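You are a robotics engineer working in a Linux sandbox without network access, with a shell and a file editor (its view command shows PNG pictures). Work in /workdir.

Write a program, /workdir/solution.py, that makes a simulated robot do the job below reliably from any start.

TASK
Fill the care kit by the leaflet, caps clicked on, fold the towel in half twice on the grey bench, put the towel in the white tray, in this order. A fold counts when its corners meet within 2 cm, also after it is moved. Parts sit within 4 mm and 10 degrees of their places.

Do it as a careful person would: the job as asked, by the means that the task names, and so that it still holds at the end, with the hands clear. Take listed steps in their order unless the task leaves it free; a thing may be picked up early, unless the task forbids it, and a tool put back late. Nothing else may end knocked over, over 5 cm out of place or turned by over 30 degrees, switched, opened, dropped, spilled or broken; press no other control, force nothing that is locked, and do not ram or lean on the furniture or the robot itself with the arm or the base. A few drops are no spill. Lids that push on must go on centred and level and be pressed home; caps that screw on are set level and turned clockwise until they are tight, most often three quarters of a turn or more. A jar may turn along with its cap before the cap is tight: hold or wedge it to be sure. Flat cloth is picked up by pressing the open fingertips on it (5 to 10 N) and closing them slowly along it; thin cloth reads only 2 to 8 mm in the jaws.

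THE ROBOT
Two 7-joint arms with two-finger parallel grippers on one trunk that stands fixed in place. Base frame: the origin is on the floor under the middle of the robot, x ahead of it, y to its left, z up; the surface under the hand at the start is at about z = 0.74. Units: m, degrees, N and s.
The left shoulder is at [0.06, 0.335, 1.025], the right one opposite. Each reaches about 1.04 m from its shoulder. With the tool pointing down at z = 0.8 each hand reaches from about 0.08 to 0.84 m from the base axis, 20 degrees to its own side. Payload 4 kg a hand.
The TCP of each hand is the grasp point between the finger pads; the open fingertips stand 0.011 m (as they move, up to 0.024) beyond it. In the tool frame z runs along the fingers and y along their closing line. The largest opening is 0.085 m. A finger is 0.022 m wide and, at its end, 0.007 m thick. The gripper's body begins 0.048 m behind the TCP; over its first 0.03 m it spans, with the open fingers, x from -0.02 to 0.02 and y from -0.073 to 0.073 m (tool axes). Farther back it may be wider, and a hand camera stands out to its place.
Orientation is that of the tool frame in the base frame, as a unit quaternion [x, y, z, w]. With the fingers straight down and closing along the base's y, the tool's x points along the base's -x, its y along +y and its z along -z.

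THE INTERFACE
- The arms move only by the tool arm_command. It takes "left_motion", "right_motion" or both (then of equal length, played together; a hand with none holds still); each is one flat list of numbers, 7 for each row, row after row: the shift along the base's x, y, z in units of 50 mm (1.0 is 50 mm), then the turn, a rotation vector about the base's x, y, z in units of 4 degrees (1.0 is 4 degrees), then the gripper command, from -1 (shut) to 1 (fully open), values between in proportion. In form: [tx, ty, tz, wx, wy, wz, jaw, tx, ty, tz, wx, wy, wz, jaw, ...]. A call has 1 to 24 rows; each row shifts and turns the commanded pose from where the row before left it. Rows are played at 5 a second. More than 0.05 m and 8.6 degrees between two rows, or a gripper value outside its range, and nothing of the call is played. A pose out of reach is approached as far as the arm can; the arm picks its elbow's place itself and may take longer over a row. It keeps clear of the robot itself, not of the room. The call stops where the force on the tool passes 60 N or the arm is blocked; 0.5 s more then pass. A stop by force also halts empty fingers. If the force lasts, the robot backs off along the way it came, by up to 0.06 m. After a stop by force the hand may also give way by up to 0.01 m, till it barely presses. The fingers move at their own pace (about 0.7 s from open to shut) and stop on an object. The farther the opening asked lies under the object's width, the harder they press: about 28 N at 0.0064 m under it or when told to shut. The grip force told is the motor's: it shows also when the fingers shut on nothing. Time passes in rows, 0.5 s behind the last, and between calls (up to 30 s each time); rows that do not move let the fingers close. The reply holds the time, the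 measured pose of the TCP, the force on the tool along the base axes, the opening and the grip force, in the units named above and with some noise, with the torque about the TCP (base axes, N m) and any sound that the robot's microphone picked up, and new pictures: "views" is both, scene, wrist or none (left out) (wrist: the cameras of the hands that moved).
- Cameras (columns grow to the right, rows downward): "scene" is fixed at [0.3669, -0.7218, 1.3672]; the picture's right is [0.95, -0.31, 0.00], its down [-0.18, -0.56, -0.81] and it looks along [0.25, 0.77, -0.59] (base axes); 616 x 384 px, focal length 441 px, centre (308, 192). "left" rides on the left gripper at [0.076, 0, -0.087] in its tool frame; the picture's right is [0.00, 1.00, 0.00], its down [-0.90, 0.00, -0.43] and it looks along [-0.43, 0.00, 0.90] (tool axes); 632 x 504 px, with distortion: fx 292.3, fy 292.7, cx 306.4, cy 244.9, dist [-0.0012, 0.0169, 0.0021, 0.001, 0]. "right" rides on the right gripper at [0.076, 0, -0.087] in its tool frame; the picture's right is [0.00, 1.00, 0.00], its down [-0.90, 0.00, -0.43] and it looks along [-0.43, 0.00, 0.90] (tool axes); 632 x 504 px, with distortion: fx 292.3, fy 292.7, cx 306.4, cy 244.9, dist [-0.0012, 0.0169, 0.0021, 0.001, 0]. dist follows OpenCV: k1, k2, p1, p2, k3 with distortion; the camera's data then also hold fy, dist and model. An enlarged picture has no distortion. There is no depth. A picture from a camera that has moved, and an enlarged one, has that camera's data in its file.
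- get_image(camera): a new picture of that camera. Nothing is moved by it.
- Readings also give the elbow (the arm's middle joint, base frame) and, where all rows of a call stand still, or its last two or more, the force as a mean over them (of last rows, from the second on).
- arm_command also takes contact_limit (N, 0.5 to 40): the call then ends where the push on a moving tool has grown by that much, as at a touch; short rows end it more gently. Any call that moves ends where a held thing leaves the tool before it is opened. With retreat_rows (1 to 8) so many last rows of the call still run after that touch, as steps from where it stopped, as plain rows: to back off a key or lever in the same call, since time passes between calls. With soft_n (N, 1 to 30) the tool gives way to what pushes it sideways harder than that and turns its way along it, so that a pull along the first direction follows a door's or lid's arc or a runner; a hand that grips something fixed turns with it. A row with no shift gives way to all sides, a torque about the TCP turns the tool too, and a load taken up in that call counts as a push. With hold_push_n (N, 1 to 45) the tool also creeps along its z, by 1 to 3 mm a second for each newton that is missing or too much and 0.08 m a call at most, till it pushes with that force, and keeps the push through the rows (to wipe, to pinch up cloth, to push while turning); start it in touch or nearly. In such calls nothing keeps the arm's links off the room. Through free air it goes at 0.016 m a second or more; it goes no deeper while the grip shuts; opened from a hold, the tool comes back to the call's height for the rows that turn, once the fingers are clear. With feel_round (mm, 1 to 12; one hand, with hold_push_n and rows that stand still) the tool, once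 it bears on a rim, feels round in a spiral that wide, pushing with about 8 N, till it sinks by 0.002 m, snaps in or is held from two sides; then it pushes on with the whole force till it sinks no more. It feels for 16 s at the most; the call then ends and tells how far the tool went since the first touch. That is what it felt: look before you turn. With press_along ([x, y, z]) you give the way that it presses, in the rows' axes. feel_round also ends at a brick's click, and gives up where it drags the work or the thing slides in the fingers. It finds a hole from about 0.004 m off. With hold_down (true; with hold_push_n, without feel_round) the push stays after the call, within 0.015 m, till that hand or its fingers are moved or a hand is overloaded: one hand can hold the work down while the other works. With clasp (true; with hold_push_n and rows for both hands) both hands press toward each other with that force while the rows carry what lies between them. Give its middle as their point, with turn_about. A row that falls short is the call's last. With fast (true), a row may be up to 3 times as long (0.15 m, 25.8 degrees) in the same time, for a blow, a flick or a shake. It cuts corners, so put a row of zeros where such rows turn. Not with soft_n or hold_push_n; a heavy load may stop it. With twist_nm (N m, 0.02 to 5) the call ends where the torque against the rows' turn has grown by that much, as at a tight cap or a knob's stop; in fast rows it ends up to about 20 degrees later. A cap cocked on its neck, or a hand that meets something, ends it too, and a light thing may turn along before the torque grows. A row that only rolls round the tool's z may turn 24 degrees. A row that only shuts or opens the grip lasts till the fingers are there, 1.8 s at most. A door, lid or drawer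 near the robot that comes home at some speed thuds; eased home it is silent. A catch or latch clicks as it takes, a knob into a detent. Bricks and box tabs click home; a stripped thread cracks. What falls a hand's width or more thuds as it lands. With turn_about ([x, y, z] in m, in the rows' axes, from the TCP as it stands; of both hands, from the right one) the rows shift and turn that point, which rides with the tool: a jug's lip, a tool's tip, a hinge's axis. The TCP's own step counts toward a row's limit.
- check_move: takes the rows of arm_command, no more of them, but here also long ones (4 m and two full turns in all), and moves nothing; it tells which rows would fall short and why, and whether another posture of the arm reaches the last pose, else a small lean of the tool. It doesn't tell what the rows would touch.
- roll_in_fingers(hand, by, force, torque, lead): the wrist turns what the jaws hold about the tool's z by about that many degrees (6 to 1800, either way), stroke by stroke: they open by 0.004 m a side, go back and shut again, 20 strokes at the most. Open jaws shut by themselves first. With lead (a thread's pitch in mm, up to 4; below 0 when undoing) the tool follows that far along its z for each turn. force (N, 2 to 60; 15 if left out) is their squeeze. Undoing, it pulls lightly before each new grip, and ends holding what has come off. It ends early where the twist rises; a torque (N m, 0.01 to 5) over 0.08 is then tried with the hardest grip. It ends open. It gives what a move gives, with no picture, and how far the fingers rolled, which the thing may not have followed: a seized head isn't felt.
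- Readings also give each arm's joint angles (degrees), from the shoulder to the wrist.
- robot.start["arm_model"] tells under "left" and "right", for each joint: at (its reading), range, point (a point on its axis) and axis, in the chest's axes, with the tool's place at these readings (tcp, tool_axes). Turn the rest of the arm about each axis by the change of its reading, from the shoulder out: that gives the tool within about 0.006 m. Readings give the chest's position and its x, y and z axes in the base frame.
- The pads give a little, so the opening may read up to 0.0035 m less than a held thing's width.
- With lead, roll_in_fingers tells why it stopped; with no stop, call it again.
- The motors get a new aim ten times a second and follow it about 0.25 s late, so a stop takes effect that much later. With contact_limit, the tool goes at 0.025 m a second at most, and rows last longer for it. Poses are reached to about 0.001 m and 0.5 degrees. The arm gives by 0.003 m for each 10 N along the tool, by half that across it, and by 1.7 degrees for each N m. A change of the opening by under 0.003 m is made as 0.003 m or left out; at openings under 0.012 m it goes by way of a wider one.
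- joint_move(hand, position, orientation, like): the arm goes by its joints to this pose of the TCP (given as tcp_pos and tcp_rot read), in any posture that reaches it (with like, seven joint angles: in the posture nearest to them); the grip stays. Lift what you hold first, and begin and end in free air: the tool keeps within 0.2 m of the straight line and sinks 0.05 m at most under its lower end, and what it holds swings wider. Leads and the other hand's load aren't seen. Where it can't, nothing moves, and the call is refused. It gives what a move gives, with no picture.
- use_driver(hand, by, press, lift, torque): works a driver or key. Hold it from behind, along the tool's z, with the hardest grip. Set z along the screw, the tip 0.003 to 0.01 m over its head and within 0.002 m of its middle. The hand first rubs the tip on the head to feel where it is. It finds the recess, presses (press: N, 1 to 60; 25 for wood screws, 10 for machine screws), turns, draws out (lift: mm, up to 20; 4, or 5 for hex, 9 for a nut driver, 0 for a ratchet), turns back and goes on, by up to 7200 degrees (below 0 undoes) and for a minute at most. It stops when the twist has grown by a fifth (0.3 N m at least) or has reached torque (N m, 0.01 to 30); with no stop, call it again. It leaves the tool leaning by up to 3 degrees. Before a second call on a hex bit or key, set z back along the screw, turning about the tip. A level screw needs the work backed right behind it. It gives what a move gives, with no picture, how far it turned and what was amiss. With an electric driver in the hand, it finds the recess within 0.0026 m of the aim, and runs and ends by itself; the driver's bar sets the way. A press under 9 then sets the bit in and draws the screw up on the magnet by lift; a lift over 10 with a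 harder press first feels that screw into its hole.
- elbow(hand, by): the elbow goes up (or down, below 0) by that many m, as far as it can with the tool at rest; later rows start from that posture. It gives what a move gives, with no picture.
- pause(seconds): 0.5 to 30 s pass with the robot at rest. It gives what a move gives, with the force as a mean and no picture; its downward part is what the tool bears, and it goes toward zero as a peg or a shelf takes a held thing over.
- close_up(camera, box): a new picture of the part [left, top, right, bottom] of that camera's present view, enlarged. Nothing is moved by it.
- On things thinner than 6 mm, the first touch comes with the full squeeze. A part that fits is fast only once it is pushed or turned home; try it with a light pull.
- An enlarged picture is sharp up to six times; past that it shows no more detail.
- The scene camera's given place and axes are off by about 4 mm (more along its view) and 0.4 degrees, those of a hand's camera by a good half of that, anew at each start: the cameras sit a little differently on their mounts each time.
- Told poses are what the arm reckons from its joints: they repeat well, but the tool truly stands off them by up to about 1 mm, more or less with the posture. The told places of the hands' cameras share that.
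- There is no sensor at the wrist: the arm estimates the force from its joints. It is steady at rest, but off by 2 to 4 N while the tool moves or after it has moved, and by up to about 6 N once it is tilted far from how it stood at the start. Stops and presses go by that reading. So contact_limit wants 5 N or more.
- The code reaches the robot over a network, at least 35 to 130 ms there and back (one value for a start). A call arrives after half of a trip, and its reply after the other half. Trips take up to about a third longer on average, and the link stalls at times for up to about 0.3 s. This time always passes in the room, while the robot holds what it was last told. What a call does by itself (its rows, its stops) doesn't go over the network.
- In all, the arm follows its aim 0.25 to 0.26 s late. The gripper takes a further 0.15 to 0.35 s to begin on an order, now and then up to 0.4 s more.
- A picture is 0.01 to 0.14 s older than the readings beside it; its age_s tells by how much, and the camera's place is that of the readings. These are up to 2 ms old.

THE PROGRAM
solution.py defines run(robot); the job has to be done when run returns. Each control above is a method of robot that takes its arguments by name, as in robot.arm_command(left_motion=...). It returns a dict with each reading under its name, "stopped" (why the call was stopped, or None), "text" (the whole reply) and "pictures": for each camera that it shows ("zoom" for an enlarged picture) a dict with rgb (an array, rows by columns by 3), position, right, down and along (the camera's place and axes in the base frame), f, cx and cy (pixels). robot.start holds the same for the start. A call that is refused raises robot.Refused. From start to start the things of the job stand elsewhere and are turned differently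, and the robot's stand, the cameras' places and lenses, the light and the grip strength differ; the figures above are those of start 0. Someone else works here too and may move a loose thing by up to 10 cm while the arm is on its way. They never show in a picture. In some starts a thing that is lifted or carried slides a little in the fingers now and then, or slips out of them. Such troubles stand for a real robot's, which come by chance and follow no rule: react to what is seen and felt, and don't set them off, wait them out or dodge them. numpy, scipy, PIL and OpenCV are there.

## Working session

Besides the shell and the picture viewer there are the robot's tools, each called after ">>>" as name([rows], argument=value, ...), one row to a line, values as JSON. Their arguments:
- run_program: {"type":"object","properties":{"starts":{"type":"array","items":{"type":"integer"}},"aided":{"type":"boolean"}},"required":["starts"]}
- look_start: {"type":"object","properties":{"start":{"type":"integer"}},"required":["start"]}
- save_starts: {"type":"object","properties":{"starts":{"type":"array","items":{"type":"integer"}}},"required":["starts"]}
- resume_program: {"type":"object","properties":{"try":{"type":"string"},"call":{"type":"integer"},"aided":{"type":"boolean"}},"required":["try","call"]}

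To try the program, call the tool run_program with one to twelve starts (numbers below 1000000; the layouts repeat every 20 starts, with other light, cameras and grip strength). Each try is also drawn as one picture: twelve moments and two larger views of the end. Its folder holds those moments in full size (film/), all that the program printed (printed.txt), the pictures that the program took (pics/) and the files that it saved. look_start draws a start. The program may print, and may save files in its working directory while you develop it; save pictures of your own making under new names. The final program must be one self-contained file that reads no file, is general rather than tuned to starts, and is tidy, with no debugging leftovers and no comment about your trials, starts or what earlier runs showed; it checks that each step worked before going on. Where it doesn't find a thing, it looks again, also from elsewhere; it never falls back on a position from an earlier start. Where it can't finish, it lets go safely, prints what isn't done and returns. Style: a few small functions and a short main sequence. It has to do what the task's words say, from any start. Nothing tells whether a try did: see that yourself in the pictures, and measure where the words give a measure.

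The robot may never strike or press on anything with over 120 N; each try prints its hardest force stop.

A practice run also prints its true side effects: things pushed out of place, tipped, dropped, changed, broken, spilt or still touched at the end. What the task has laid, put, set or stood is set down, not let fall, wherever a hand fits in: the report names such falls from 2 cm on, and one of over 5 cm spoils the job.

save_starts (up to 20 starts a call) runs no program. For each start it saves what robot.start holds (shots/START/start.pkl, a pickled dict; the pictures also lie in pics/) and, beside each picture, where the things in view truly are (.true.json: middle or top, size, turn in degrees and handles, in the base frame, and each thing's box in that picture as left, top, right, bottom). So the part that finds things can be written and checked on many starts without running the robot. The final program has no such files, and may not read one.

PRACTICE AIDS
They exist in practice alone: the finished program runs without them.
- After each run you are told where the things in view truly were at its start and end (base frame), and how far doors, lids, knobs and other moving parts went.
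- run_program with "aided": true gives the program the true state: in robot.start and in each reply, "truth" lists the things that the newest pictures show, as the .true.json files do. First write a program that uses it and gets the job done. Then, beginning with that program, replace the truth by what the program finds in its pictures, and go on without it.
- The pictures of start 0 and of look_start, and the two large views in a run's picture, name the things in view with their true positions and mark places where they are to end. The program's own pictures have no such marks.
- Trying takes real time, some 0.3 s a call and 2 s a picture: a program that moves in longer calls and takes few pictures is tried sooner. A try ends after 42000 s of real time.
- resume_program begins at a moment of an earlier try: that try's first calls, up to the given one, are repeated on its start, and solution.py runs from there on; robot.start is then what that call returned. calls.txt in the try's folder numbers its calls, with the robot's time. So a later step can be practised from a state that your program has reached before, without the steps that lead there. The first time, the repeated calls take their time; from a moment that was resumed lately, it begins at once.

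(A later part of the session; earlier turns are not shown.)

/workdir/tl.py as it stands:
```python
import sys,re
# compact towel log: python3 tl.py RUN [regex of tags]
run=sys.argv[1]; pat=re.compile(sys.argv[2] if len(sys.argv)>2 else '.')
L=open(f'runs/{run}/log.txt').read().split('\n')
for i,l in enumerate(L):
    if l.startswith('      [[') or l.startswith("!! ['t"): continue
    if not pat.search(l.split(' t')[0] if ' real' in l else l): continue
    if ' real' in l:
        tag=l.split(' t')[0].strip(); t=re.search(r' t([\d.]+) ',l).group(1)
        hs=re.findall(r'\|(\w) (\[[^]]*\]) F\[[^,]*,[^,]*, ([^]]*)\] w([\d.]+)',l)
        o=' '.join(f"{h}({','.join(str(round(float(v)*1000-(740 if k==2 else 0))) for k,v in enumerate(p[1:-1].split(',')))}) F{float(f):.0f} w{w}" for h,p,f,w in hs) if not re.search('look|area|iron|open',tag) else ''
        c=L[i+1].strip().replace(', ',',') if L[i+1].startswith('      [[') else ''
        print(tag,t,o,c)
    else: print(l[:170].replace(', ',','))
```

>>> run_program(starts=[0,1,2,3,5,7,8,10], aided=true)

```text
start 0: the program ran to its end; ended at 161 s after 72 calls; force stops 0; side effects: none; picture: runs/044_start0/film.png
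truly, at the start (base frame, m): white tray middle [0.571, -0.221, 0.751], turned 165.0 degrees; lens mist bottle middle [0.512, -0.21, 0.781], turned 165.0 degrees; black dust blower middle [0.622, -0.237, 0.79], turned 165.0 degrees; anti-fog dropper middle [0.643, -0.18, 0.774], turned 165.0 degrees; seal grease pot middle [0.585, -0.165, 0.761], turned 165.0 degrees; purple lens brush middle [0.527, -0.15, 0.773], turned 165.0 degrees; yellow swab tube middle [0.563, -0.223, 0.775], turned 165.0 degrees; blue mist cap middle [0.664, -0.128, 0.756], turned 165.0 degrees; green dropper cap middle [0.534, -0.094, 0.754], turned 165.0 degrees; orange grease lid middle [0.618, -0.116, 0.749], turned 165.0 degrees; purple brush cap middle [0.573, -0.104, 0.757], turned 165.0 degrees; towel middle [0.605, 0.154, 0.766], its own corners [[0.695, 0.095, 0.742], [0.683, 0.203, 0.741], [0.529, 0.182, 0.741], [0.552, 0.093, 0.741]], 29% lying open; grey bench top [0.748, -0.236, 0.74], turned 90.0 degrees; white tray top [0.585, -0.168, 0.744], turned 165.0 degrees; care kit leaflet middle [0.873, -0.117, 0.873], turned -89.0 degrees
truly, at the end (base frame, m): white tray middle [0.571, -0.221, 0.751], turned 165.0 degrees; lens mist bottle middle [0.512, -0.21, 0.781], turned 165.0 degrees; black dust blower middle [0.622, -0.237, 0.79], turned 165.0 degrees; anti-fog dropper middle [0.643, -0.18, 0.774], turned 165.0 degrees; seal grease pot middle [0.585, -0.165, 0.761], turned 165.0 degrees; purple lens brush middle [0.527, -0.15, 0.773], turned 165.0 degrees; yellow swab tube middle [0.563, -0.223, 0.775], turned 165.0 degrees; blue mist cap middle [0.664, -0.128, 0.756], turned 165.0 degrees; green dropper cap middle [0.534, -0.094, 0.754], turned 165.0 degrees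; orange grease lid middle [0.618, -0.116, 0.749], turned 165.0 degrees; purple brush cap middle [0.573, -0.104, 0.757], turned 165.0 degrees; towel middle [0.528, 0.249, 0.749], its own corners [[0.458, 0.167, 0.742], [0.483, 0.335, 0.75], [0.457, 0.162, 0.758], [0.55, 0.173, 0.743]], 32% lying open; grey bench top [0.748, -0.236, 0.74], turned 90.0 degrees; white tray top [0.585, -0.168, 0.744], turned 165.0 degrees

start 1: the program ran to its end; ended at 158 s after 73 calls; force stops 0; side effects: none; picture: runs/044_start1/film.png
truly, at the start (base frame, m): white tray middle [0.536, -0.372, 0.751], turned 1.0 degrees; lens mist bottle middle [0.596, -0.367, 0.781], turned 1.0 degrees; black dust blower middle [0.482, -0.37, 0.79], turned 1.0 degrees; anti-fog dropper middle [0.477, -0.431, 0.774], turned 1.0 degrees; seal grease pot middle [0.537, -0.43, 0.761], turned 1.0 degrees; purple lens brush middle [0.597, -0.429, 0.773], turned 1.0 degrees; yellow swab tube middle [0.543, -0.368, 0.775], turned 1.0 degrees; blue mist cap middle [0.471, -0.487, 0.756], turned 0.0 degrees; green dropper cap middle [0.605, -0.485, 0.754], turned 0.0 degrees; orange grease lid middle [0.518, -0.486, 0.749], turned 0.0 degrees; purple brush cap middle [0.565, -0.486, 0.757], turned 0.0 degrees; towel middle [0.494, 0.056, 0.768], its own corners [[0.596, 0.022, 0.742], [0.56, 0.118, 0.741], [0.413, 0.06, 0.742], [0.461, -0.016, 0.741]], 29% lying open; grey bench top [0.648, -0.286, 0.74], turned 90.0 degrees; white tray top [0.536, -0.427, 0.744], turned 1.0 degrees; care kit leaflet middle [0.771, -0.203, 0.873], turned -91.0 degrees
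truly, at the end (base frame, m): white tray middle [0.536, -0.372, 0.751], turned 1.0 degrees; lens mist bottle middle [0.596, -0.367, 0.781], turned 1.0 degrees; black dust blower middle [0.482, -0.37, 0.79], turned 1.0 degrees; anti-fog dropper middle [0.477, -0.431, 0.774], turned 1.0 degrees; seal grease pot middle [0.537, -0.43, 0.761], turned 1.0 degrees; purple lens brush middle [0.597, -0.429, 0.773], turned 1.0 degrees; yellow swab tube middle [0.543, -0.368, 0.775], turned 1.0 degrees; blue mist cap middle [0.471, -0.487, 0.756], turned 0.0 degrees; green dropper cap middle [0.605, -0.485, 0.754], turned 0.0 degrees; orange grease lid middle [0.518, -0.486, 0.749], turned 0.0 degrees; purple brush cap middle [0.565, -0.486, 0.757], turned 0.0 degrees; towel middle [0.427, 0.157, 0.746], its own corners [[0.355, 0.097, 0.741], [0.37, 0.092, 0.759], [0.356, 0.077, 0.741], [0.355, 0.097, 0.743]], 28% lying open; grey bench top [0.648, -0.286, 0.74], turned 90.0 degrees; white tray top [0.536, -0.427, 0.744], turned 1.0 degrees; care kit leaflet middle [0.771, -0.203, 0.873], turned -91.0 degrees

start 2: the program ran to its end; ended at 99 s after 45 calls; force stops 0; side effects: none; picture: runs/044_start2/film.png
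truly, at the start (base frame, m): white tray middle [0.555, -0.325, 0.751], turned 172.0 degrees; lens mist bottle middle [0.495, -0.321, 0.781], turned 172.0 degrees; black dust blower middle [0.608, -0.335, 0.79], turned 172.0 degrees; anti-fog dropper middle [0.622, -0.276, 0.774], turned 172.0 degrees; seal grease pot middle [0.563, -0.268, 0.761], turned 172.0 degrees; purple lens brush middle [0.503, -0.26, 0.773], turned 172.0 degrees; yellow swab tube middle [0.547, -0.328, 0.775], turned 172.0 degrees; blue mist cap middle [0.635, -0.221, 0.756], turned 172.0 degrees; green dropper cap middle [0.503, -0.203, 0.754], turned 172.0 degrees; orange grease lid middle [0.589, -0.215, 0.749], turned 172.0 degrees; purple brush cap middle [0.542, -0.209, 0.757], turned 172.0 degrees; towel middle [0.534, 0.06, 0.769], its own corners [[0.62, -0.006, 0.744], [0.615, 0.103, 0.741], [0.46, 0.092, 0.742], [0.479, 0.002, 0.741]], 28% lying open; grey bench top [0.698, -0.336, 0.74], turned 90.0 degrees; white tray top [0.562, -0.271, 0.744], turned 172.0 degrees; care kit leaflet middle [0.823, -0.236, 0.873], turned -90.0 degrees
truly, at the end (base frame, m): white tray middle [0.555, -0.325, 0.751], turned 172.0 degrees; lens mist bottle middle [0.495, -0.321, 0.781], turned 172.0 degrees; black dust blower middle [0.608, -0.335, 0.79], turned 172.0 degrees; anti-fog dropper middle [0.622, -0.276, 0.774], turned 172.0 degrees; seal grease pot middle [0.563, -0.268, 0.761], turned 172.0 degrees; purple lens brush middle [0.503, -0.26, 0.773], turned 172.0 degrees; yellow swab tube middle [0.547, -0.328, 0.775], turned 172.0 degrees; blue mist cap middle [0.635, -0.221, 0.756], turned 172.0 degrees; green dropper cap middle [0.503, -0.203, 0.754], turned 172.0 degrees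; orange grease lid middle [0.589, -0.215, 0.749], turned 172.0 degrees; purple brush cap middle [0.542, -0.209, 0.757], turned 172.0 degrees; towel middle [0.462, 0.253, 0.757], its own corners [[0.516, 0.234, 0.741], [0.433, 0.284, 0.741], [0.361, 0.242, 0.744], [0.476, 0.254, 0.744]], 23% lying open; grey bench top [0.698, -0.336, 0.74], turned 90.0 degrees; white tray top [0.562, -0.271, 0.744], turned 172.0 degrees; care kit leaflet middle [0.823, -0.236, 0.873], turned -90.0 degrees

start 3: the program ran to its end; ended at 171 s after 75 calls; force stops 0; side effects: none; picture: runs/044_start3/film.png
truly, at the start (base frame, m): white tray middle [0.532, -0.418, 0.751], turned -14.0 degrees; lens mist bottle middle [0.591, -0.428, 0.781], turned -14.0 degrees; black dust blower middle [0.48, -0.403, 0.79], turned -14.0 degrees; anti-fog dropper middle [0.46, -0.46, 0.774], turned -14.0 degrees; seal grease pot middle [0.518, -0.474, 0.761], turned -14.0 degrees; purple lens brush middle [0.577, -0.489, 0.773], turned -14.0 degrees; yellow swab tube middle [0.54, -0.416, 0.775], turned -14.0 degrees; blue mist cap middle [0.441, -0.513, 0.756], turned -14.0 degrees; green dropper cap middle [0.571, -0.545, 0.754], turned -14.0 degrees; orange grease lid middle [0.487, -0.524, 0.749], turned -14.0 degrees; purple brush cap middle [0.532, -0.535, 0.757], turned -14.0 degrees; towel middle [0.608, 0.062, 0.767], its own corners [[0.701, 0.018, 0.741], [0.673, 0.116, 0.741], [0.528, 0.081, 0.741], [0.565, -0.004, 0.741]], 29% lying open; white tray top [0.519, -0.471, 0.744], turned -14.0 degrees; teal t-shirt middle [0.757, -0.856, 0.772], its own corners (two of the hem, then the upper outer ends) [[0.743, -0.771, 0.742], [0.761, -0.848, 0.741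], [0.659, -0.904, 0.741], [0.831, -0.799, 0.741]], the middle of its top edge [0.729, -0.946, 0.742], 21% lying open
truly, at the end (base frame, m): white tray middle [0.532, -0.418, 0.751], turned -14.0 degrees; lens mist bottle middle [0.591, -0.428, 0.781], turned -14.0 degrees; black dust blower middle [0.48, -0.403, 0.79], turned -14.0 degrees; anti-fog dropper middle [0.46, -0.46, 0.774], turned -14.0 degrees; seal grease pot middle [0.518, -0.474, 0.761], turned -14.0 degrees; purple lens brush middle [0.577, -0.489, 0.773], turned -14.0 degrees; yellow swab tube middle [0.54, -0.416, 0.775], turned -14.0 degrees; blue mist cap middle [0.441, -0.513, 0.756], turned -14.0 degrees; green dropper cap middle [0.571, -0.545, 0.754], turned -14.0 degrees; orange grease lid middle [0.487, -0.524, 0.749], turned -14.0 degrees; purple brush cap middle [0.532, -0.535, 0.757], turned -14.0 degrees; towel middle [0.492, 0.062, 0.747], its own corners [[0.422, 0.039, 0.744], [0.43, -0.033, 0.753], [0.424, -0.04, 0.741], [0.435, 0.032, 0.741]], 30% lying open; grey bench top [0.748, -0.336, 0.74], turned 90.0 degrees; white tray top [0.519, -0.471, 0.744], turned -14.0 degrees; care kit leaflet middle [0.883, -0.23, 0.873], turned -81.0 degrees

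start 5: the program ran to its end; ended at 100 s after 45 calls; force stops 0; side effects: dry towel is still touched; picture: runs/044_start5/film.png
truly, at the start (base frame, m): white tray middle [0.418, -0.404, 0.751], turned 83.0 degrees; lens mist bottle middle [0.421, -0.344, 0.781], turned 83.0 degrees; black dust blower middle [0.41, -0.458, 0.79], turned 83.0 degrees; anti-fog dropper middle [0.469, -0.471, 0.774], turned 83.0 degrees; seal grease pot middle [0.476, -0.411, 0.761], turned 83.0 degrees; purple lens brush middle [0.483, -0.352, 0.773], turned 83.0 degrees; yellow swab tube middle [0.415, -0.397, 0.775], turned 83.0 degrees; blue mist cap middle [0.524, -0.483, 0.756], turned 83.0 degrees; green dropper cap middle [0.54, -0.35, 0.754], turned 83.0 degrees; orange grease lid middle [0.529, -0.437, 0.749], turned 83.0 degrees; purple brush cap middle [0.535, -0.39, 0.757], turned 83.0 degrees; towel middle [0.478, 0.033, 0.767], its own corners [[0.577, -0.004, 0.742], [0.542, 0.095, 0.741], [0.397, 0.036, 0.742], [0.442, -0.038, 0.741]], 28% lying open; grey bench top [0.598, -0.336, 0.74], turned 90.0 degrees; white tray top [0.473, -0.411, 0.744], turned 83.0 degrees; care kit leaflet middle [0.724, -0.221, 0.873], turned -96.0 degrees
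truly, at the end (base frame, m): white tray middle [0.418, -0.404, 0.751], turned 83.0 degrees; lens mist bottle middle [0.421, -0.344, 0.781], turned 83.0 degrees; black dust blower middle [0.41, -0.458, 0.79], turned 83.0 degrees; anti-fog dropper middle [0.469, -0.471, 0.774], turned 83.0 degrees; seal grease pot middle [0.476, -0.411, 0.761], turned 83.0 degrees; purple lens brush middle [0.483, -0.352, 0.773], turned 83.0 degrees; yellow swab tube middle [0.415, -0.397, 0.775], turned 83.0 degrees; blue mist cap middle [0.524, -0.483, 0.756], turned 83.0 degrees; green dropper cap middle [0.54, -0.35, 0.754], turned 83.0 degrees; orange grease lid middle [0.529, -0.437, 0.749], turned 83.0 degrees; purple brush cap middle [0.535, -0.39, 0.757], turned 83.0 degrees; towel middle [0.353, 0.241, 0.762], its own corners [[0.47, 0.094, 0.741], [0.434, 0.267, 0.741], [0.319, 0.298, 0.908], [0.205, 0.196, 0.741]], 54% lying open; grey bench top [0.598, -0.336, 0.74], turned 90.0 degrees; white tray top [0.473, -0.411, 0.744], turned 83.0 degrees; care kit leaflet middle [0.724, -0.221, 0.873], turned -96.0 degrees

start 7: the program ran to its end; ended at 170 s after 73 calls; force stops 0; side effects: none; picture: runs/044_start7/film.png
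truly, at the start (base frame, m): white tray middle [0.628, -0.425, 0.751], turned 75.0 degrees; lens mist bottle middle [0.639, -0.366, 0.781], turned 75.0 degrees; black dust blower middle [0.613, -0.477, 0.79], turned 75.0 degrees; anti-fog dropper middle [0.669, -0.497, 0.774], turned 75.0 degrees; seal grease pot middle [0.684, -0.439, 0.761], turned 75.0 degrees; purple lens brush middle [0.699, -0.381, 0.773], turned 75.0 degrees; yellow swab tube middle [0.626, -0.417, 0.775], turned 75.0 degrees; blue mist cap middle [0.722, -0.517, 0.756], turned 75.0 degrees; green dropper cap middle [0.756, -0.388, 0.754], turned 75.0 degrees; orange grease lid middle [0.734, -0.472, 0.749], turned 75.0 degrees; purple brush cap middle [0.746, -0.426, 0.757], turned 75.0 degrees; towel middle [0.546, 0.017, 0.77], its own corners [[0.637, -0.041, 0.745], [0.622, 0.064, 0.741], [0.468, 0.04, 0.742], [0.494, -0.046, 0.741]], 28% lying open; grey bench top [0.798, -0.386, 0.74], turned 90.0 degrees; white tray top [0.681, -0.439, 0.744], turned 75.0 degrees
truly, at the end (base frame, m): white tray middle [0.628, -0.425, 0.751], turned 75.0 degrees; lens mist bottle middle [0.639, -0.366, 0.781], turned 75.0 degrees; black dust blower middle [0.613, -0.477, 0.79], turned 75.0 degrees; anti-fog dropper middle [0.669, -0.497, 0.774], turned 75.0 degrees; seal grease pot middle [0.684, -0.439, 0.761], turned 75.0 degrees; purple lens brush middle [0.699, -0.381, 0.773], turned 75.0 degrees; yellow swab tube middle [0.626, -0.417, 0.775], turned 75.0 degrees; blue mist cap middle [0.722, -0.517, 0.756], turned 75.0 degrees; green dropper cap middle [0.756, -0.388, 0.754], turned 75.0 degrees; orange grease lid middle [0.734, -0.472, 0.749], turned 75.0 degrees; purple brush cap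 middle [0.746, -0.426, 0.757], turned 75.0 degrees; towel middle [0.52, 0.063, 0.748], its own corners [[0.452, 0.003, 0.743], [0.466, 0.004, 0.762], [0.459, -0.031, 0.745], [0.48, 0.036, 0.743]], 26% lying open; grey bench top [0.798, -0.386, 0.74], turned 90.0 degrees; white tray top [0.681, -0.439, 0.744], turned 75.0 degrees

start 8: the program ran to its end; ended at 126 s after 53 calls; force stops 0; side effects: dry towel on the floor; picture: runs/044_start8/film.png
truly, at the start (base frame, m): white tray middle [0.346, -0.428, 0.751], turned -10.0 degrees; lens mist bottle middle [0.406, -0.434, 0.781], turned -10.0 degrees; black dust blower middle [0.293, -0.417, 0.79], turned -10.0 degrees; anti-fog dropper middle [0.277, -0.475, 0.774], turned -10.0 degrees; seal grease pot middle [0.336, -0.485, 0.761], turned -10.0 degrees; purple lens brush middle [0.395, -0.495, 0.773], turned -10.0 degrees; yellow swab tube middle [0.353, -0.425, 0.775], turned -10.0 degrees; blue mist cap middle [0.261, -0.529, 0.756], turned -10.0 degrees; green dropper cap middle [0.393, -0.552, 0.754], turned -10.0 degrees; orange grease lid middle [0.308, -0.537, 0.749], turned -10.0 degrees; purple brush cap middle [0.354, -0.545, 0.757], turned -10.0 degrees; towel middle [0.402, 0.022, 0.769], its own corners [[0.505, -0.005, 0.744], [0.477, 0.084, 0.741], [0.321, 0.021, 0.742], [0.375, -0.054, 0.741]], 29% lying open; grey bench top [0.598, -0.336, 0.74], turned 90.0 degrees; white tray top [0.336, -0.482, 0.744], turned -10.0 degrees; care kit leaflet middle [0.722, -0.206, 0.873], turned -85.0 degrees
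truly, at the end (base frame, m): white tray middle [0.346, -0.428, 0.751], turned -10.0 degrees; lens mist bottle middle [0.406, -0.434, 0.781], turned -10.0 degrees; black dust blower middle [0.293, -0.417, 0.79], turned -10.0 degrees; anti-fog dropper middle [0.277, -0.475, 0.774], turned -10.0 degrees; seal grease pot middle [0.336, -0.485, 0.761], turned -10.0 degrees; purple lens brush middle [0.395, -0.495, 0.773], turned -10.0 degrees; yellow swab tube middle [0.353, -0.425, 0.775], turned -10.0 degrees; blue mist cap middle [0.261, -0.529, 0.756], turned -10.0 degrees; green dropper cap middle [0.393, -0.552, 0.754], turned -10.0 degrees; orange grease lid middle [0.308, -0.537, 0.749], turned -10.0 degrees; purple brush cap middle [0.354, -0.545, 0.757], turned -10.0 degrees; towel middle [0.363, 0.391, 0.016], its own corners [[0.292, 0.346, 0.004], [0.41, 0.358, 0.045], [0.397, 0.444, 0.001], [0.396, 0.316, 0.014]], 25% lying open; grey bench top [0.598, -0.336, 0.74], turned 90.0 degrees; white tray top [0.336, -0.482, 0.744], turned -10.0 degrees

start 10: the program ran to its end; ended at 100 s after 45 calls; force stops 0; side effects: none; picture: runs/044_start10/film.png
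truly, at the start (base frame, m): white tray middle [0.36, -0.478, 0.751], turned 17.0 degrees; lens mist bottle middle [0.416, -0.457, 0.781], turned 17.0 degrees; black dust blower middle [0.308, -0.492, 0.79], turned 17.0 degrees; anti-fog dropper middle [0.32, -0.551, 0.774], turned 17.0 degrees; seal grease pot middle [0.377, -0.533, 0.761], turned 17.0 degrees; purple lens brush middle [0.434, -0.516, 0.773], turned 17.0 degrees; yellow swab tube middle [0.366, -0.472, 0.775], turned 17.0 degrees; blue mist cap middle [0.33, -0.606, 0.756], turned 17.0 degrees; green dropper cap middle [0.458, -0.567, 0.754], turned 17.0 degrees; orange grease lid middle [0.375, -0.593, 0.749], turned 17.0 degrees; purple brush cap middle [0.42, -0.579, 0.757], turned 17.0 degrees; towel middle [0.396, -0.045, 0.769], its own corners [[0.502, -0.066, 0.744], [0.443, 0.029, 0.741], [0.315, -0.055, 0.741], [0.375, -0.122, 0.741]], 28% lying open; grey bench top [0.598, -0.386, 0.74], turned 90.0 degrees; white tray top [0.376, -0.531, 0.744], turned 17.0 degrees; teal t-shirt middle [0.607, -0.906, 0.772], its own corners (two of the hem, then the upper outer ends) [[0.593, -0.821, 0.742], [0.611, -0.898, 0.741], [0.509, -0.954, 0.741], [0.681, -0.849, 0.741]], the middle of its top edge [0.579, -0.996, 0.742], 21% lying open; care kit leaflet middle [0.721, -0.254, 0.873], turned -98.0 degrees
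truly, at the end (base frame, m): white tray middle [0.36, -0.478, 0.751], turned 17.0 degrees; lens mist bottle middle [0.416, -0.457, 0.781], turned 17.0 degrees; black dust blower middle [0.308, -0.492, 0.79], turned 17.0 degrees; anti-fog dropper middle [0.32, -0.551, 0.774], turned 17.0 degrees; seal grease pot middle [0.377, -0.533, 0.761], turned 17.0 degrees; purple lens brush middle [0.434, -0.516, 0.773], turned 17.0 degrees; yellow swab tube middle [0.366, -0.472, 0.775], turned 17.0 degrees; blue mist cap middle [0.33, -0.606, 0.756], turned 17.0 degrees; green dropper cap middle [0.458, -0.567, 0.754], turned 17.0 degrees; orange grease lid middle [0.375, -0.593, 0.749], turned 17.0 degrees; purple brush cap middle [0.42, -0.579, 0.757], turned 17.0 degrees; towel middle [0.337, 0.21, 0.76], its own corners [[0.406, 0.153, 0.741], [0.377, 0.257, 0.741], [0.351, 0.259, 0.773], [0.361, 0.261, 0.741]], 22% lying open; grey bench top [0.598, -0.386, 0.74], turned 90.0 degrees; white tray top [0.376, -0.531, 0.744], turned 17.0 degrees; care kit leaflet middle [0.721, -0.254, 0.873], turned -98.0 degrees
```

```bash
cd /workdir && for s in 0 1 2 3 5 7 8 10; do echo "== $s"; python3 tl.py 044_start$s 'CYCLE|span|slid|arched|under|lifted|drawn|arc|near err|landed|FOLD|gripped|over|off|SPOILT|FAILED|REF|untw|now|!!' | tail -n +4 | cut -c1-170; done
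```

```text
== 0
drawn 37.0 l(625,286,79) F0 w3.2 r(624,114,80) F-0 w6.4 [[623,102,74],[632,272,42],[392,318,2],[434,32,1]] 0.71 0.821
slid 54.6 l(452,380,12) F8 w85.1 r(480,-251,281) F-2 w83.5 [[632,147,8],[646,323,1],[401,433,-1],[393,143,1]] 0.85 0.759
arched 67.7 l(416,191,26) F9 w35.5 r(412,140,40) F1 w45.4 [[603,112,1],[630,308,1],[405,438,-25],[397,155,1]] 0.81 0.765
under 69.1 l(416,191,26) F10 w35.5 r(414,173,40) F0 w46.1 [[603,112,1],[630,308,1],[405,438,-25],[402,160,1]] 0.81 0.768
gripped 75.4 l(438,184,15) F6 w86.1 r(412,156,30) F-1 w1.9 [[603,119,1],[630,308,1],[405,440,-20],[398,159,8]] 0.8 0.764
under 87.2 l(428,408,40) F1 w55.0 r(412,170,38) F1 w1.9 [[605,119,1],[630,308,1],[406,421,8],[405,167,10]] 0.8 0.771
gripped 91.3 l(429,431,28) F0 w2.6 r(412,170,38) F1 w1.9 [[606,120,1],[630,309,1],[408,422,18],[405,170,4]] 0.79 0.77
lifted 95.3 l(435,369,329) F0 w2.6 r(435,103,331) F1 w1.9 [[443,96,78],[402,307,87],[429,346,339],[407,115,308]] 0.18 1.084
span 0.238
drawn 105.7 l(644,376,69) F2 w2.6 r(644,98,68) F1 w1.9 [[421,89,21],[446,285,17],[638,354,78],[618,115,45]] 0.7 0.824
arc 108.5 l(534,375,129) F3 w2.6 r(535,98,128) F2 w1.9 [[423,90,22],[444,285,17],[525,354,137],[512,111,100]] 0.43 0.883
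   near err [[-60.0,93.0],[-25.0,22.0]]
arc 112.2 l(480,321,56) F3 w2.6 r(452,48,54) F2 w1.9 [[365,83,14],[453,263,17],[458,313,46],[454,58,9]] 0.47 0.798
   near err [[-9.0,22.0],[58.0,7.0]]
landed 115.3 l(494,284,29) F2 w2.6 r(374,39,29) F-1 w1.9 [[322,95,23],[451,244,12],[471,285,18],[391,53,3]] 0.46 0.77
off 119.5 l(507,310,119) F1 w17.6 r(362,13,118) F-1 w17.6 [[321,95,21],[451,244,13],[471,314,1],[390,52,3]] 0.48 0.766
FOLD1 123.1 l(398,237,352) F0 w85.1 r(481,-250,280) F-1 w84.8 [[321,95,21],[451,244,13],[471,314,1],[390,52,3]] 0.48 0.766
slid 131.7 l(531,382,14) F5 w85.8 r(481,-251,280) F1 w84.8 [[467,172,21],[495,368,4],[482,426,-20],[550,174,4]] 0.48 0.763
!! fell short {'left': [0.542,0.235,1.092,270.0,0.0,9.0,0.085],'right': [0.48,-0.55,1.02,205.0,0.0,0.0,0.085]}
overhang 135.7 l(541,237,352) F-1 w85.1 r(480,-541,280) F-2 w84.8 [[467,172,21],[493,369,10],[483,419,-24],[550,174,4]] 0.48 0.761
under 145.3 l(510,408,40) F0 w54.4 r(481,-540,280) F-3 w84.8 [[468,170,21],[495,359,11],[472,416,-6],[550,173,4]] 0.46 0.768
gripped 149.2 l(512,430,28) F1 w2.6 r(481,-540,280) F-3 w84.8 [[468,170,21],[496,364,10],[468,425,3],[550,173,4]] 0.47 0.769
over 154.4 l(498,162,32) F2 w1.9 r(481,-540,280) F-0 w84.8 [[459,168,9],[483,335,10],[451,178,19],[550,173,3]] 0.31 0.779
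off 158.3 l(500,133,121) F0 w17.9 r(481,-540,280) F-0 w84.8 [[458,167,2],[483,335,10],[457,162,18],[550,173,3]] 0.32 0.774
FOLD2 161.1 l(472,241,351) F1 w85.1 r(480,-251,279) F-2 w84.8 [[458,167,2],[483,335,10],[457,162,18],[550,173,3]] 0.32 0.774
== 1
drawn 35.6 l(575,251,80) F1 w8.3 r(575,61,80) F-1 w3.2 [[577,52,42],[590,232,25],[327,260,2],[399,-21,1]] 0.75 0.817
slid 54.7 l(388,332,13) F7 w84.3 r(479,-251,280) F-2 w85.2 [[619,81,1],[578,257,1],[336,383,-8],[332,91,1]] 0.88 0.763
arched 67.9 l(361,137,25) F5 w44.0 r(359,77,40) F1 w46.4 [[580,55,1],[568,247,1],[330,381,-1],[335,94,1]] 0.85 0.758
under 69.3 l(361,137,25) F5 w44.0 r(359,110,39) F-1 w46.4 [[580,55,1],[568,247,1],[330,381,-1],[341,105,1]] 0.85 0.759
gripped 75.4 l(381,130,16) F5 w86.0 r(359,92,29) F-2 w2.0 [[596,63,1],[568,247,1],[332,381,0],[341,103,4]] 0.86 0.762
under 87.1 l(359,358,42) F-2 w55.3 r(359,106,38) F-2 w2.0 [[596,63,1],[568,247,1],[335,376,25],[346,119,8]] 0.86 0.768
gripped 91.0 l(360,380,30) F-1 w2.0 r(359,106,38) F-1 w2.0 [[596,63,1],[569,247,1],[336,379,28],[346,119,8]] 0.86 0.768
lifted 95.0 l(335,326,331) F-2 w2.0 r(335,46,330) F-1 w2.0 [[349,22,72],[340,304,59],[332,311,349],[320,76,329]] 0.18 1.089
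span 0.259
drawn 106.1 l(594,336,68) F1 w2.0 r(594,37,68) F-2 w2.0 [[365,19,1],[354,306,1],[591,321,86],[579,67,67]] 0.86 0.826
arc 108.9 l(486,336,127) F-1 w2.0 r(485,37,128) F-1 w2.0 [[365,19,1],[354,306,1],[478,322,144],[466,66,122]] 0.5 0.884
   near err [[-20.0,32.0],[7.0,-4.0]]
arc 112.4 l(386,312,54) F-1 w2.0 r(397,17,54) F-2 w2.0 [[350,16,1],[364,301,1],[363,308,54],[378,29,29]] 0.5 0.794
   near err [[-5.0,-8.0],[2.0,1.0]]
landed 114.4 l(393,305,28) F3 w2.0 r(377,10,28) F1 w2.0 [[343,16,1],[370,302,1],[370,304,26],[360,21,4]] 0.52 0.766
off 118.8 l(394,334,117) F-1 w17.7 r(376,-19,118) F-1 w18.0 [[343,16,1],[371,305,1],[359,309,10],[352,16,3]] 0.54 0.757
FOLD1 121.7 l(350,188,352) F-0 w84.8 r(480,-251,280) F-2 w85.2 [[343,16,1],[371,305,1],[359,309,10],[352,16,3]] 0.54 0.757
slid 130.1 l(418,332,13) F6 w85.7 r(480,-251,280) F0 w85.2 [[356,90,1],[373,375,-11],[360,386,1],[365,91,3]] 0.52 0.757
overhang 133.3 l(427,186,352) F-0 w84.8 r(478,-544,279) F-2 w85.2 [[356,90,1],[372,373,-14],[359,386,-5],[365,91,3]] 0.53 0.757
under 142.3 l(397,360,40) F0 w56.8 r(480,-544,279) F-1 w85.2 [[356,90,1],[374,378,13],[358,383,17],[365,91,3]] 0.53 0.764
gripped 146.2 l(398,381,28) F-0 w2.4 r(480,-544,279) F-1 w85.2 [[355,93,1],[375,377,23],[359,382,26],[364,95,3]] 0.53 0.769
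over 151.8 l(396,94,32) F2 w2.7 r(480,-544,279) F-1 w85.2 [[355,98,1],[373,98,28],[358,90,28],[359,98,3]] 0.26 0.771
off 155.8 l(395,65,120) F2 w17.7 r(480,-544,279) F-1 w85.2 [[355,97,1],[370,92,19],[356,77,1],[355,97,3]] 0.28 0.768
FOLD2 158.0 l(370,164,352) F-0 w85.2 r(478,-243,279) F-2 w85.2 [[355,97,1],[370,92,19],[356,77,1],[355,97,3]] 0.28 0.768
== 2
drawn 35.8 l(598,190,79) F2 w3.6 r(598,15,80) F-1 w6.5 [[598,11,65],[616,181,43],[363,226,1],[420,-58,1]] 0.68 0.815
slid 52.8 l(426,280,12) F10 w85.2 r(479,-249,281) F-2 w84.0 [[628,85,12],[636,221,1],[368,335,-9],[391,49,1]] 0.79 0.767
arched 65.7 l(415,90,26) F8 w33.2 r(420,41,40) F-3 w46.4 [[602,45,1],[626,203,1],[367,333,-19],[394,51,1]] 0.76 0.768
under 67.0 l(415,90,26) F8 w33.2 r(416,75,40) F-3 w46.4 [[601,44,1],[626,203,1],[367,333,-19],[399,56,1]] 0.75 0.768
gripped 73.5 l(439,86,16) F10 w85.7 r(417,57,30) F-3 w0.0 [[626,58,8],[625,203,1],[368,334,-10],[402,56,1]] 0.76 0.77
under 85.1 l(396,308,39) F-0 w56.8 r(417,71,38) F-2 w0.0 [[625,58,7],[625,203,1],[367,332,18],[403,66,23]] 0.76 0.77
gripped 89.0 l(397,330,28) F1 w2.0 r(417,71,38) F-2 w0.0 [[625,58,7],[625,203,1],[367,332,28],[403,66,23]] 0.76 0.77
SPOILT the towel is not in the fingers
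FAILED the towel could not be spread out
== 3
!! fell short {'left': [0.659,0.118,0.76,287.048,0.926,-8.348,0.0],'right': [0.697,-0.003,0.757,107.048,-17.106,50.455,0.0]}
lifted 26.7 l(431,73,320) F-2 w2.9 r(432,-31,325) F1 w3.6 [[431,-25,282],[450,68,279],[460,76,47],[485,-60,106]] 0.13 1.059
span 0.149
drawn 38.8 l(625,118,79) F-0 w2.9 r(624,-33,79) F1 w3.6 [[610,-22,22],[633,125,32],[388,148,2],[453,-109,1]] 0.65 0.817
slid 56.4 l(448,231,12) F4 w84.4 r(480,-293,281) F0 w85.2 [[638,-11,4],[640,222,1],[392,283,2],[389,14,1]] 0.89 0.759
arched 73.0 l(436,48,25) F4 w37.6 r(409,-6,40) F0 w46.0 [[631,-39,1],[637,218,1],[387,279,2],[406,7,6]] 0.88 0.768
under 74.4 l(436,48,25) F4 w37.6 r(423,26,39) F0 w46.0 [[631,-39,1],[637,218,1],[387,279,2],[418,24,12]] 0.87 0.772
gripped 81.2 l(454,32,16) F6 w85.2 r(416,10,30) F2 w1.9 [[634,-39,1],[637,218,1],[389,285,2],[399,19,15]] 0.9 0.767
!! stopped in row 8 (left hand): the arm was blocked (hand on something outside); the commanded pose is now the measured one {'left': [0.418,0.258,0.781,180.0,0.0,-4
under 93.8 l(420,298,8) F0 w55.6 r(416,23,38) F0 w1.9 [[635,-39,1],[637,218,1],[389,285,2],[399,32,23]] 0.89 0.775
gripped 97.9 l(422,320,16) F36 w9.2 r(415,23,38) F-0 w1.9 [[634,-23,1],[636,230,1],[390,313,4],[398,33,23]] 0.88 0.775
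lifted 102.1 l(435,223,333) F-2 w1.6 r(434,-51,334) F1 w1.9 [[431,-67,67],[416,189,77],[420,195,345],[414,-38,336]] 0.21 1.085
span 0.253
drawn 112.7 l(644,230,72) F-3 w1.6 r(644,-58,72) F1 w1.9 [[429,-76,4],[427,208,4],[628,203,83],[624,-44,74]] 0.77 0.823
arc 115.5 l(535,231,130) F-1 w1.6 r(535,-58,130) F1 w1.9 [[429,-76,4],[427,208,5],[512,208,138],[515,-47,129]] 0.51 0.878
   near err [[-43.0,27.0],[-1.0,-3.0]]
arc 118.6 l(459,211,54) F-1 w1.6 r(461,-78,55) F0 w1.9 [[413,-79,4],[436,205,5],[430,199,47],[440,-75,41]] 0.5 0.793
   near err [[-14.0,-16.0],[3.0,1.0]]
landed 120.9 l(464,204,28) F-1 w1.6 r(441,-83,28) F1 w1.9 [[404,-79,4],[440,206,1],[434,198,18],[422,-79,12]] 0.51 0.765
off 125.4 l(466,233,117) F-3 w17.5 r(438,-111,118) F1 w17.5 [[400,-65,4],[442,220,1],[431,218,15],[418,-67,2]] 0.51 0.757
FOLD1 128.4 l(399,88,352) F-1 w85.2 r(480,-294,280) F0 w85.2 [[400,-65,4],[442,220,1],[431,218,15],[418,-67,2]] 0.51 0.757
slid 136.9 l(493,232,13) F6 w85.2 r(480,-294,280) F0 w85.2 [[430,2,5],[442,289,1],[432,285,15],[449,2,2]] 0.51 0.757
overhang 140.2 l(502,86,352) F-2 w85.2 r(479,-543,279) F1 w85.2 [[430,2,5],[442,290,1],[432,286,15],[449,2,2]] 0.51 0.757
!! stopped in row 8 (left hand): the arm was blocked (hand on something outside); the commanded pose is now the measured one {'left': [0.468,0.258,0.781,180.0,0.0,-4
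under 151.9 l(473,298,12) F-1 w55.6 r(479,-543,279) F1 w85.2 [[430,2,5],[442,290,1],[432,286,15],[449,2,2]] 0.51 0.757
gripped 156.0 l(475,322,18) F32 w4.8 r(479,-543,279) F0 w85.2 [[422,32,4],[446,325,1],[432,315,10],[441,31,2]] 0.51 0.757
over 163.4 l(468,-32,33) F1 w2.4 r(479,-543,279) F-1 w85.2 [[422,39,5],[434,-21,31],[429,-37,13],[435,32,1]] 0.29 0.771
off 167.7 l(468,-60,123) F-1 w18.4 r(479,-543,279) F-1 w85.2 [[422,39,4],[430,-33,13],[424,-40,1],[435,32,1]] 0.3 0.765
FOLD2 170.9 l(442,70,353) F-2 w85.2 r(479,-300,279) F-0 w85.2 [[422,39,4],[430,-33,13],[424,-40,1],[435,32,1]] 0.3 0.765
== 5
drawn 36.1 l(524,208,80) F2 w3.6 r(525,11,79) F-1 w5.1 [[524,11,58],[544,181,40],[285,226,2],[335,-63,1]] 0.71 0.811
slid 55.1 l(365,279,12) F8 w85.2 r(480,-250,280) F-1 w84.0 [[540,54,11],[563,204,1],[309,334,-8],[303,43,1]] 0.83 0.761
arched 68.2 l(330,80,26) F13 w41.7 r(332,32,39) F-3 w45.6 [[519,16,5],[549,186,1],[308,336,-6],[310,44,1]] 0.81 0.762
under 69.6 l(330,80,26) F13 w42.0 r(330,66,39) F-1 w45.6 [[519,15,5],[549,186,1],[308,336,-8],[318,47,1]] 0.82 0.762
gripped 75.8 l(350,75,15) F7 w85.2 r(331,48,29) F-3 w1.5 [[518,23,7],[549,187,1],[309,337,-7],[319,50,1]] 0.82 0.761
under 87.7 l(336,307,40) F2 w55.2 r(331,62,37) F-2 w1.5 [[518,23,7],[549,187,1],[308,329,27],[324,60,7]] 0.8 0.767
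gripped 91.7 l(337,329,29) F6 w1.5 r(331,62,37) F-2 w1.5 [[517,23,7],[549,187,1],[309,333,30],[323,60,9]] 0.81 0.771
!! stopped in row 13 (right hand): the held thing left the tool; the commanded pose is now the measured one {'left': [0.285,0.273,1.07,260.0,-8.0,-55.0,0.0],'right
SPOILT stopped in row 13 (right hand): the held thing left the tool; the commanded pose is now the measured one
FAILED the towel could not be spread out
== 7
drawn 40.0 l(675,145,79) F-0 w3.1 r(675,-36,80) F-0 w3.1 [[674,-53,57],[695,133,58],[447,197,2],[469,-90,1]] 0.68 0.817
slid 56.5 l(502,230,13) F6 w84.0 r(479,-294,281) F-0 w83.7 [[685,7,7],[708,189,1],[446,283,-5],[444,1,1]] 0.82 0.762
arched 70.2 l(472,46,26) F9 w32.9 r(470,-14,41) F-1 w45.9 [[655,-36,1],[690,182,1],[446,287,-19],[448,1,1]] 0.79 0.76
under 71.6 l(472,46,26) F9 w32.9 r(469,20,39) F-1 w45.9 [[655,-36,1],[690,182,1],[446,287,-19],[456,11,1]] 0.78 0.76
gripped 78.4 l(495,40,16) F9 w85.9 r(470,2,30) F-2 w1.5 [[666,-19,6],[691,184,1],[446,286,-10],[464,14,1]] 0.78 0.762
under 90.6 l(472,258,40) F2 w53.9 r(470,16,38) F-2 w1.5 [[667,-20,6],[691,184,1],[447,282,20],[464,42,8]] 0.78 0.77
gripped 94.4 l(472,280,28) F2 w1.5 r(470,16,38) F-2 w1.5 [[666,-20,6],[691,184,1],[446,284,29],[464,42,8]] 0.78 0.77
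lifted 99.2 l(484,220,329) F1 w1.5 r(483,-48,330) F-3 w1.5 [[470,-58,59],[480,209,63],[481,209,352],[471,-21,305]] 0.18 1.092
span 0.246
drawn 110.6 l(693,230,68) F1 w1.5 r(695,-57,70) F-2 w1.5 [[481,-74,9],[460,210,1],[699,218,88],[684,-29,46]] 0.77 0.828
arc 114.2 l(584,229,127) F1 w1.5 r(586,-57,129) F-2 w1.5 [[483,-74,9],[457,209,1],[585,218,148],[576,-32,103]] 0.5 0.888
   near err [[3.0,2.0],[-7.0,5.0]]
arc 117.9 l(489,211,54) F2 w1.5 r(515,-71,56) F-1 w1.5 [[481,-74,9],[459,209,1],[465,205,61],[513,-50,24]] 0.5 0.801
   near err [[4.0,1.0],[-11.0,-1.0]]
landed 119.8 l(486,210,28) F2 w1.5 r(510,-72,30) F-2 w1.5 [[479,-74,4],[458,214,1],[462,206,34],[507,-44,2]] 0.51 0.774
off 129.3 l(484,238,118) F-1 w17.7 r(512,-101,119) F-2 w17.7 [[479,-74,4],[458,216,1],[451,215,1],[506,-45,2]] 0.52 0.761
FOLD1 132.1 l(448,87,352) F1 w85.3 r(480,-296,282) F-1 w85.3 [[479,-74,4],[458,216,1],[451,215,1],[506,-45,2]] 0.52 0.761
slid 140.6 l(513,230,13) F7 w85.6 r(480,-296,282) F-1 w85.3 [[457,-9,4],[460,271,-20],[451,283,-9],[486,18,2]] 0.51 0.762
overhang 144.1 l(522,86,351) F0 w85.3 r(481,-553,281) F-0 w85.3 [[456,-8,4],[460,264,-25],[451,283,-14],[486,20,2]] 0.5 0.762
under 154.2 l(490,260,39) F1 w54.2 r(481,-552,281) F0 w85.3 [[456,-8,4],[461,269,3],[454,282,17],[486,20,2]] 0.51 0.768
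gripped 158.2 l(491,282,28) F2 w3.7 r(481,-552,281) F0 w85.3 [[453,2,4],[464,273,3],[456,290,15],[482,29,2]] 0.5 0.766
over 163.6 l(494,-8,32) F-1 w3.1 r(481,-552,281) F-0 w85.3 [[452,4,2],[467,15,18],[460,3,38],[480,36,2]] 0.24 0.781
off 167.8 l(495,-36,120) F1 w18.0 r(481,-552,281) F0 w85.3 [[452,3,3],[466,4,22],[459,-31,5],[480,36,3]] 0.26 0.774
FOLD2 170.2 l(467,67,351) F-0 w85.3 r(481,-318,281) F-1 w85.3 [[452,3,3],[466,4,22],[459,-31,5],[480,36,3]] 0.26 0.774
== 8
drawn 36.2 l(526,176,80) F-0 w3.5 r(526,13,81) F-0 w4.9 [[526,11,68],[557,147,24],[297,245,2],[328,-43,1]] 0.68 0.814
slid 54.9 l(367,281,13) F6 w85.3 r(481,-250,280) F1 w84.0 [[541,55,15],[534,200,1],[312,333,-3],[312,45,1]] 0.78 0.766
arched 69.0 l(343,82,26) F8 w36.7 r(341,33,39) F-1 w46.4 [[528,18,1],[526,189,1],[312,334,-16],[322,45,1]] 0.76 0.76
under 70.5 l(343,82,26) F8 w36.7 r(341,66,39) F-2 w46.7 [[528,18,1],[526,189,1],[312,334,-16],[330,55,1]] 0.76 0.76
gripped 77.0 l(365,75,16) F4 w85.3 r(341,48,28) F0 w1.9 [[527,22,1],[526,189,1],[311,334,-12],[334,56,1]] 0.76 0.762
under 89.1 l(340,308,38) F-2 w54.8 r(341,62,37) F-0 w1.9 [[527,22,1],[526,189,1],[309,334,17],[334,72,7]] 0.74 0.767
gripped 93.2 l(340,330,28) F-0 w1.9 r(341,62,37) F-0 w1.9 [[528,22,1],[526,190,1],[310,332,30],[334,72,7]] 0.75 0.77
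lifted 96.7 l(286,271,332) F-1 w1.9 r(285,2,333) F-2 w1.9 [[279,2,80],[301,260,81],[275,255,353],[269,25,308]] 0.2 1.093
span 0.248
drawn 108.1 l(544,278,72) F-1 w1.9 r(544,-4,70) F1 w1.9 [[330,-5,17],[324,283,1],[537,261,94],[528,19,45]] 0.77 0.834
arc 111.0 l(435,278,131) F-0 w1.9 r(435,-5,128) F0 w1.9 [[331,-5,17],[324,283,1],[424,262,152],[420,18,102]] 0.49 0.892
   near err [[5.0,-4.0],[-13.0,3.0]]
arc 114.2 l(357,281,55) F0 w1.9 r(363,-1,53) F-0 w1.9 [[333,-4,17],[319,283,1],[329,279,60],[354,17,20]] 0.51 0.8
   near err [[5.0,-0.0],[-10.0,-275.0]]
!! fell short {'left': [0.209,0.371,0.764,248.199,28.783,-49.209,0.0],'right': [0.463,0.248,0.767,248.199,-35.096,33.425,0.0]}
SPOILT fell short
FAILED the towel could not be spread out
== 10
drawn 34.9 l(526,140,80) F1 w3.5 r(526,-38,80) F0 w2.4 [[545,-31,87],[541,134,46],[289,167,2],[353,-120,1]] 0.7 0.833
slid 53.4 l(366,231,13) F10 w85.6 r(481,-294,281) F0 w83.6 [[582,-17,1],[552,191,1],[309,285,-6],[299,-7,1]] 0.85 0.757
arched 66.1 l(328,44,26) F11 w41.1 r(329,-16,40) F2 w46.0 [[540,-43,1],[546,183,1],[305,286,-12],[309,-5,1]] 0.82 0.764
under 67.5 l(328,44,26) F11 w41.1 r(328,18,39) F0 w46.0 [[540,-43,1],[546,183,1],[305,286,-12],[310,-5,1]] 0.82 0.764
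gripped 73.5 l(346,39,16) F12 w85.6 r(328,0,30) F-1 w0.0 [[551,-38,1],[546,184,1],[305,286,-7],[298,-5,1]] 0.82 0.759
under 85.5 l(333,259,40) F-1 w55.2 r(328,14,38) F-0 w0.0 [[551,-38,1],[546,184,1],[305,280,24],[292,-4,1]] 0.83 0.764
gripped 89.4 l(334,282,28) F-0 w2.0 r(328,14,38) F-0 w0.0 [[551,-38,1],[546,184,1],[305,282,28],[288,-3,1]] 0.84 0.768
SPOILT the towel is not in the fingers
FAILED the towel could not be spread out
```

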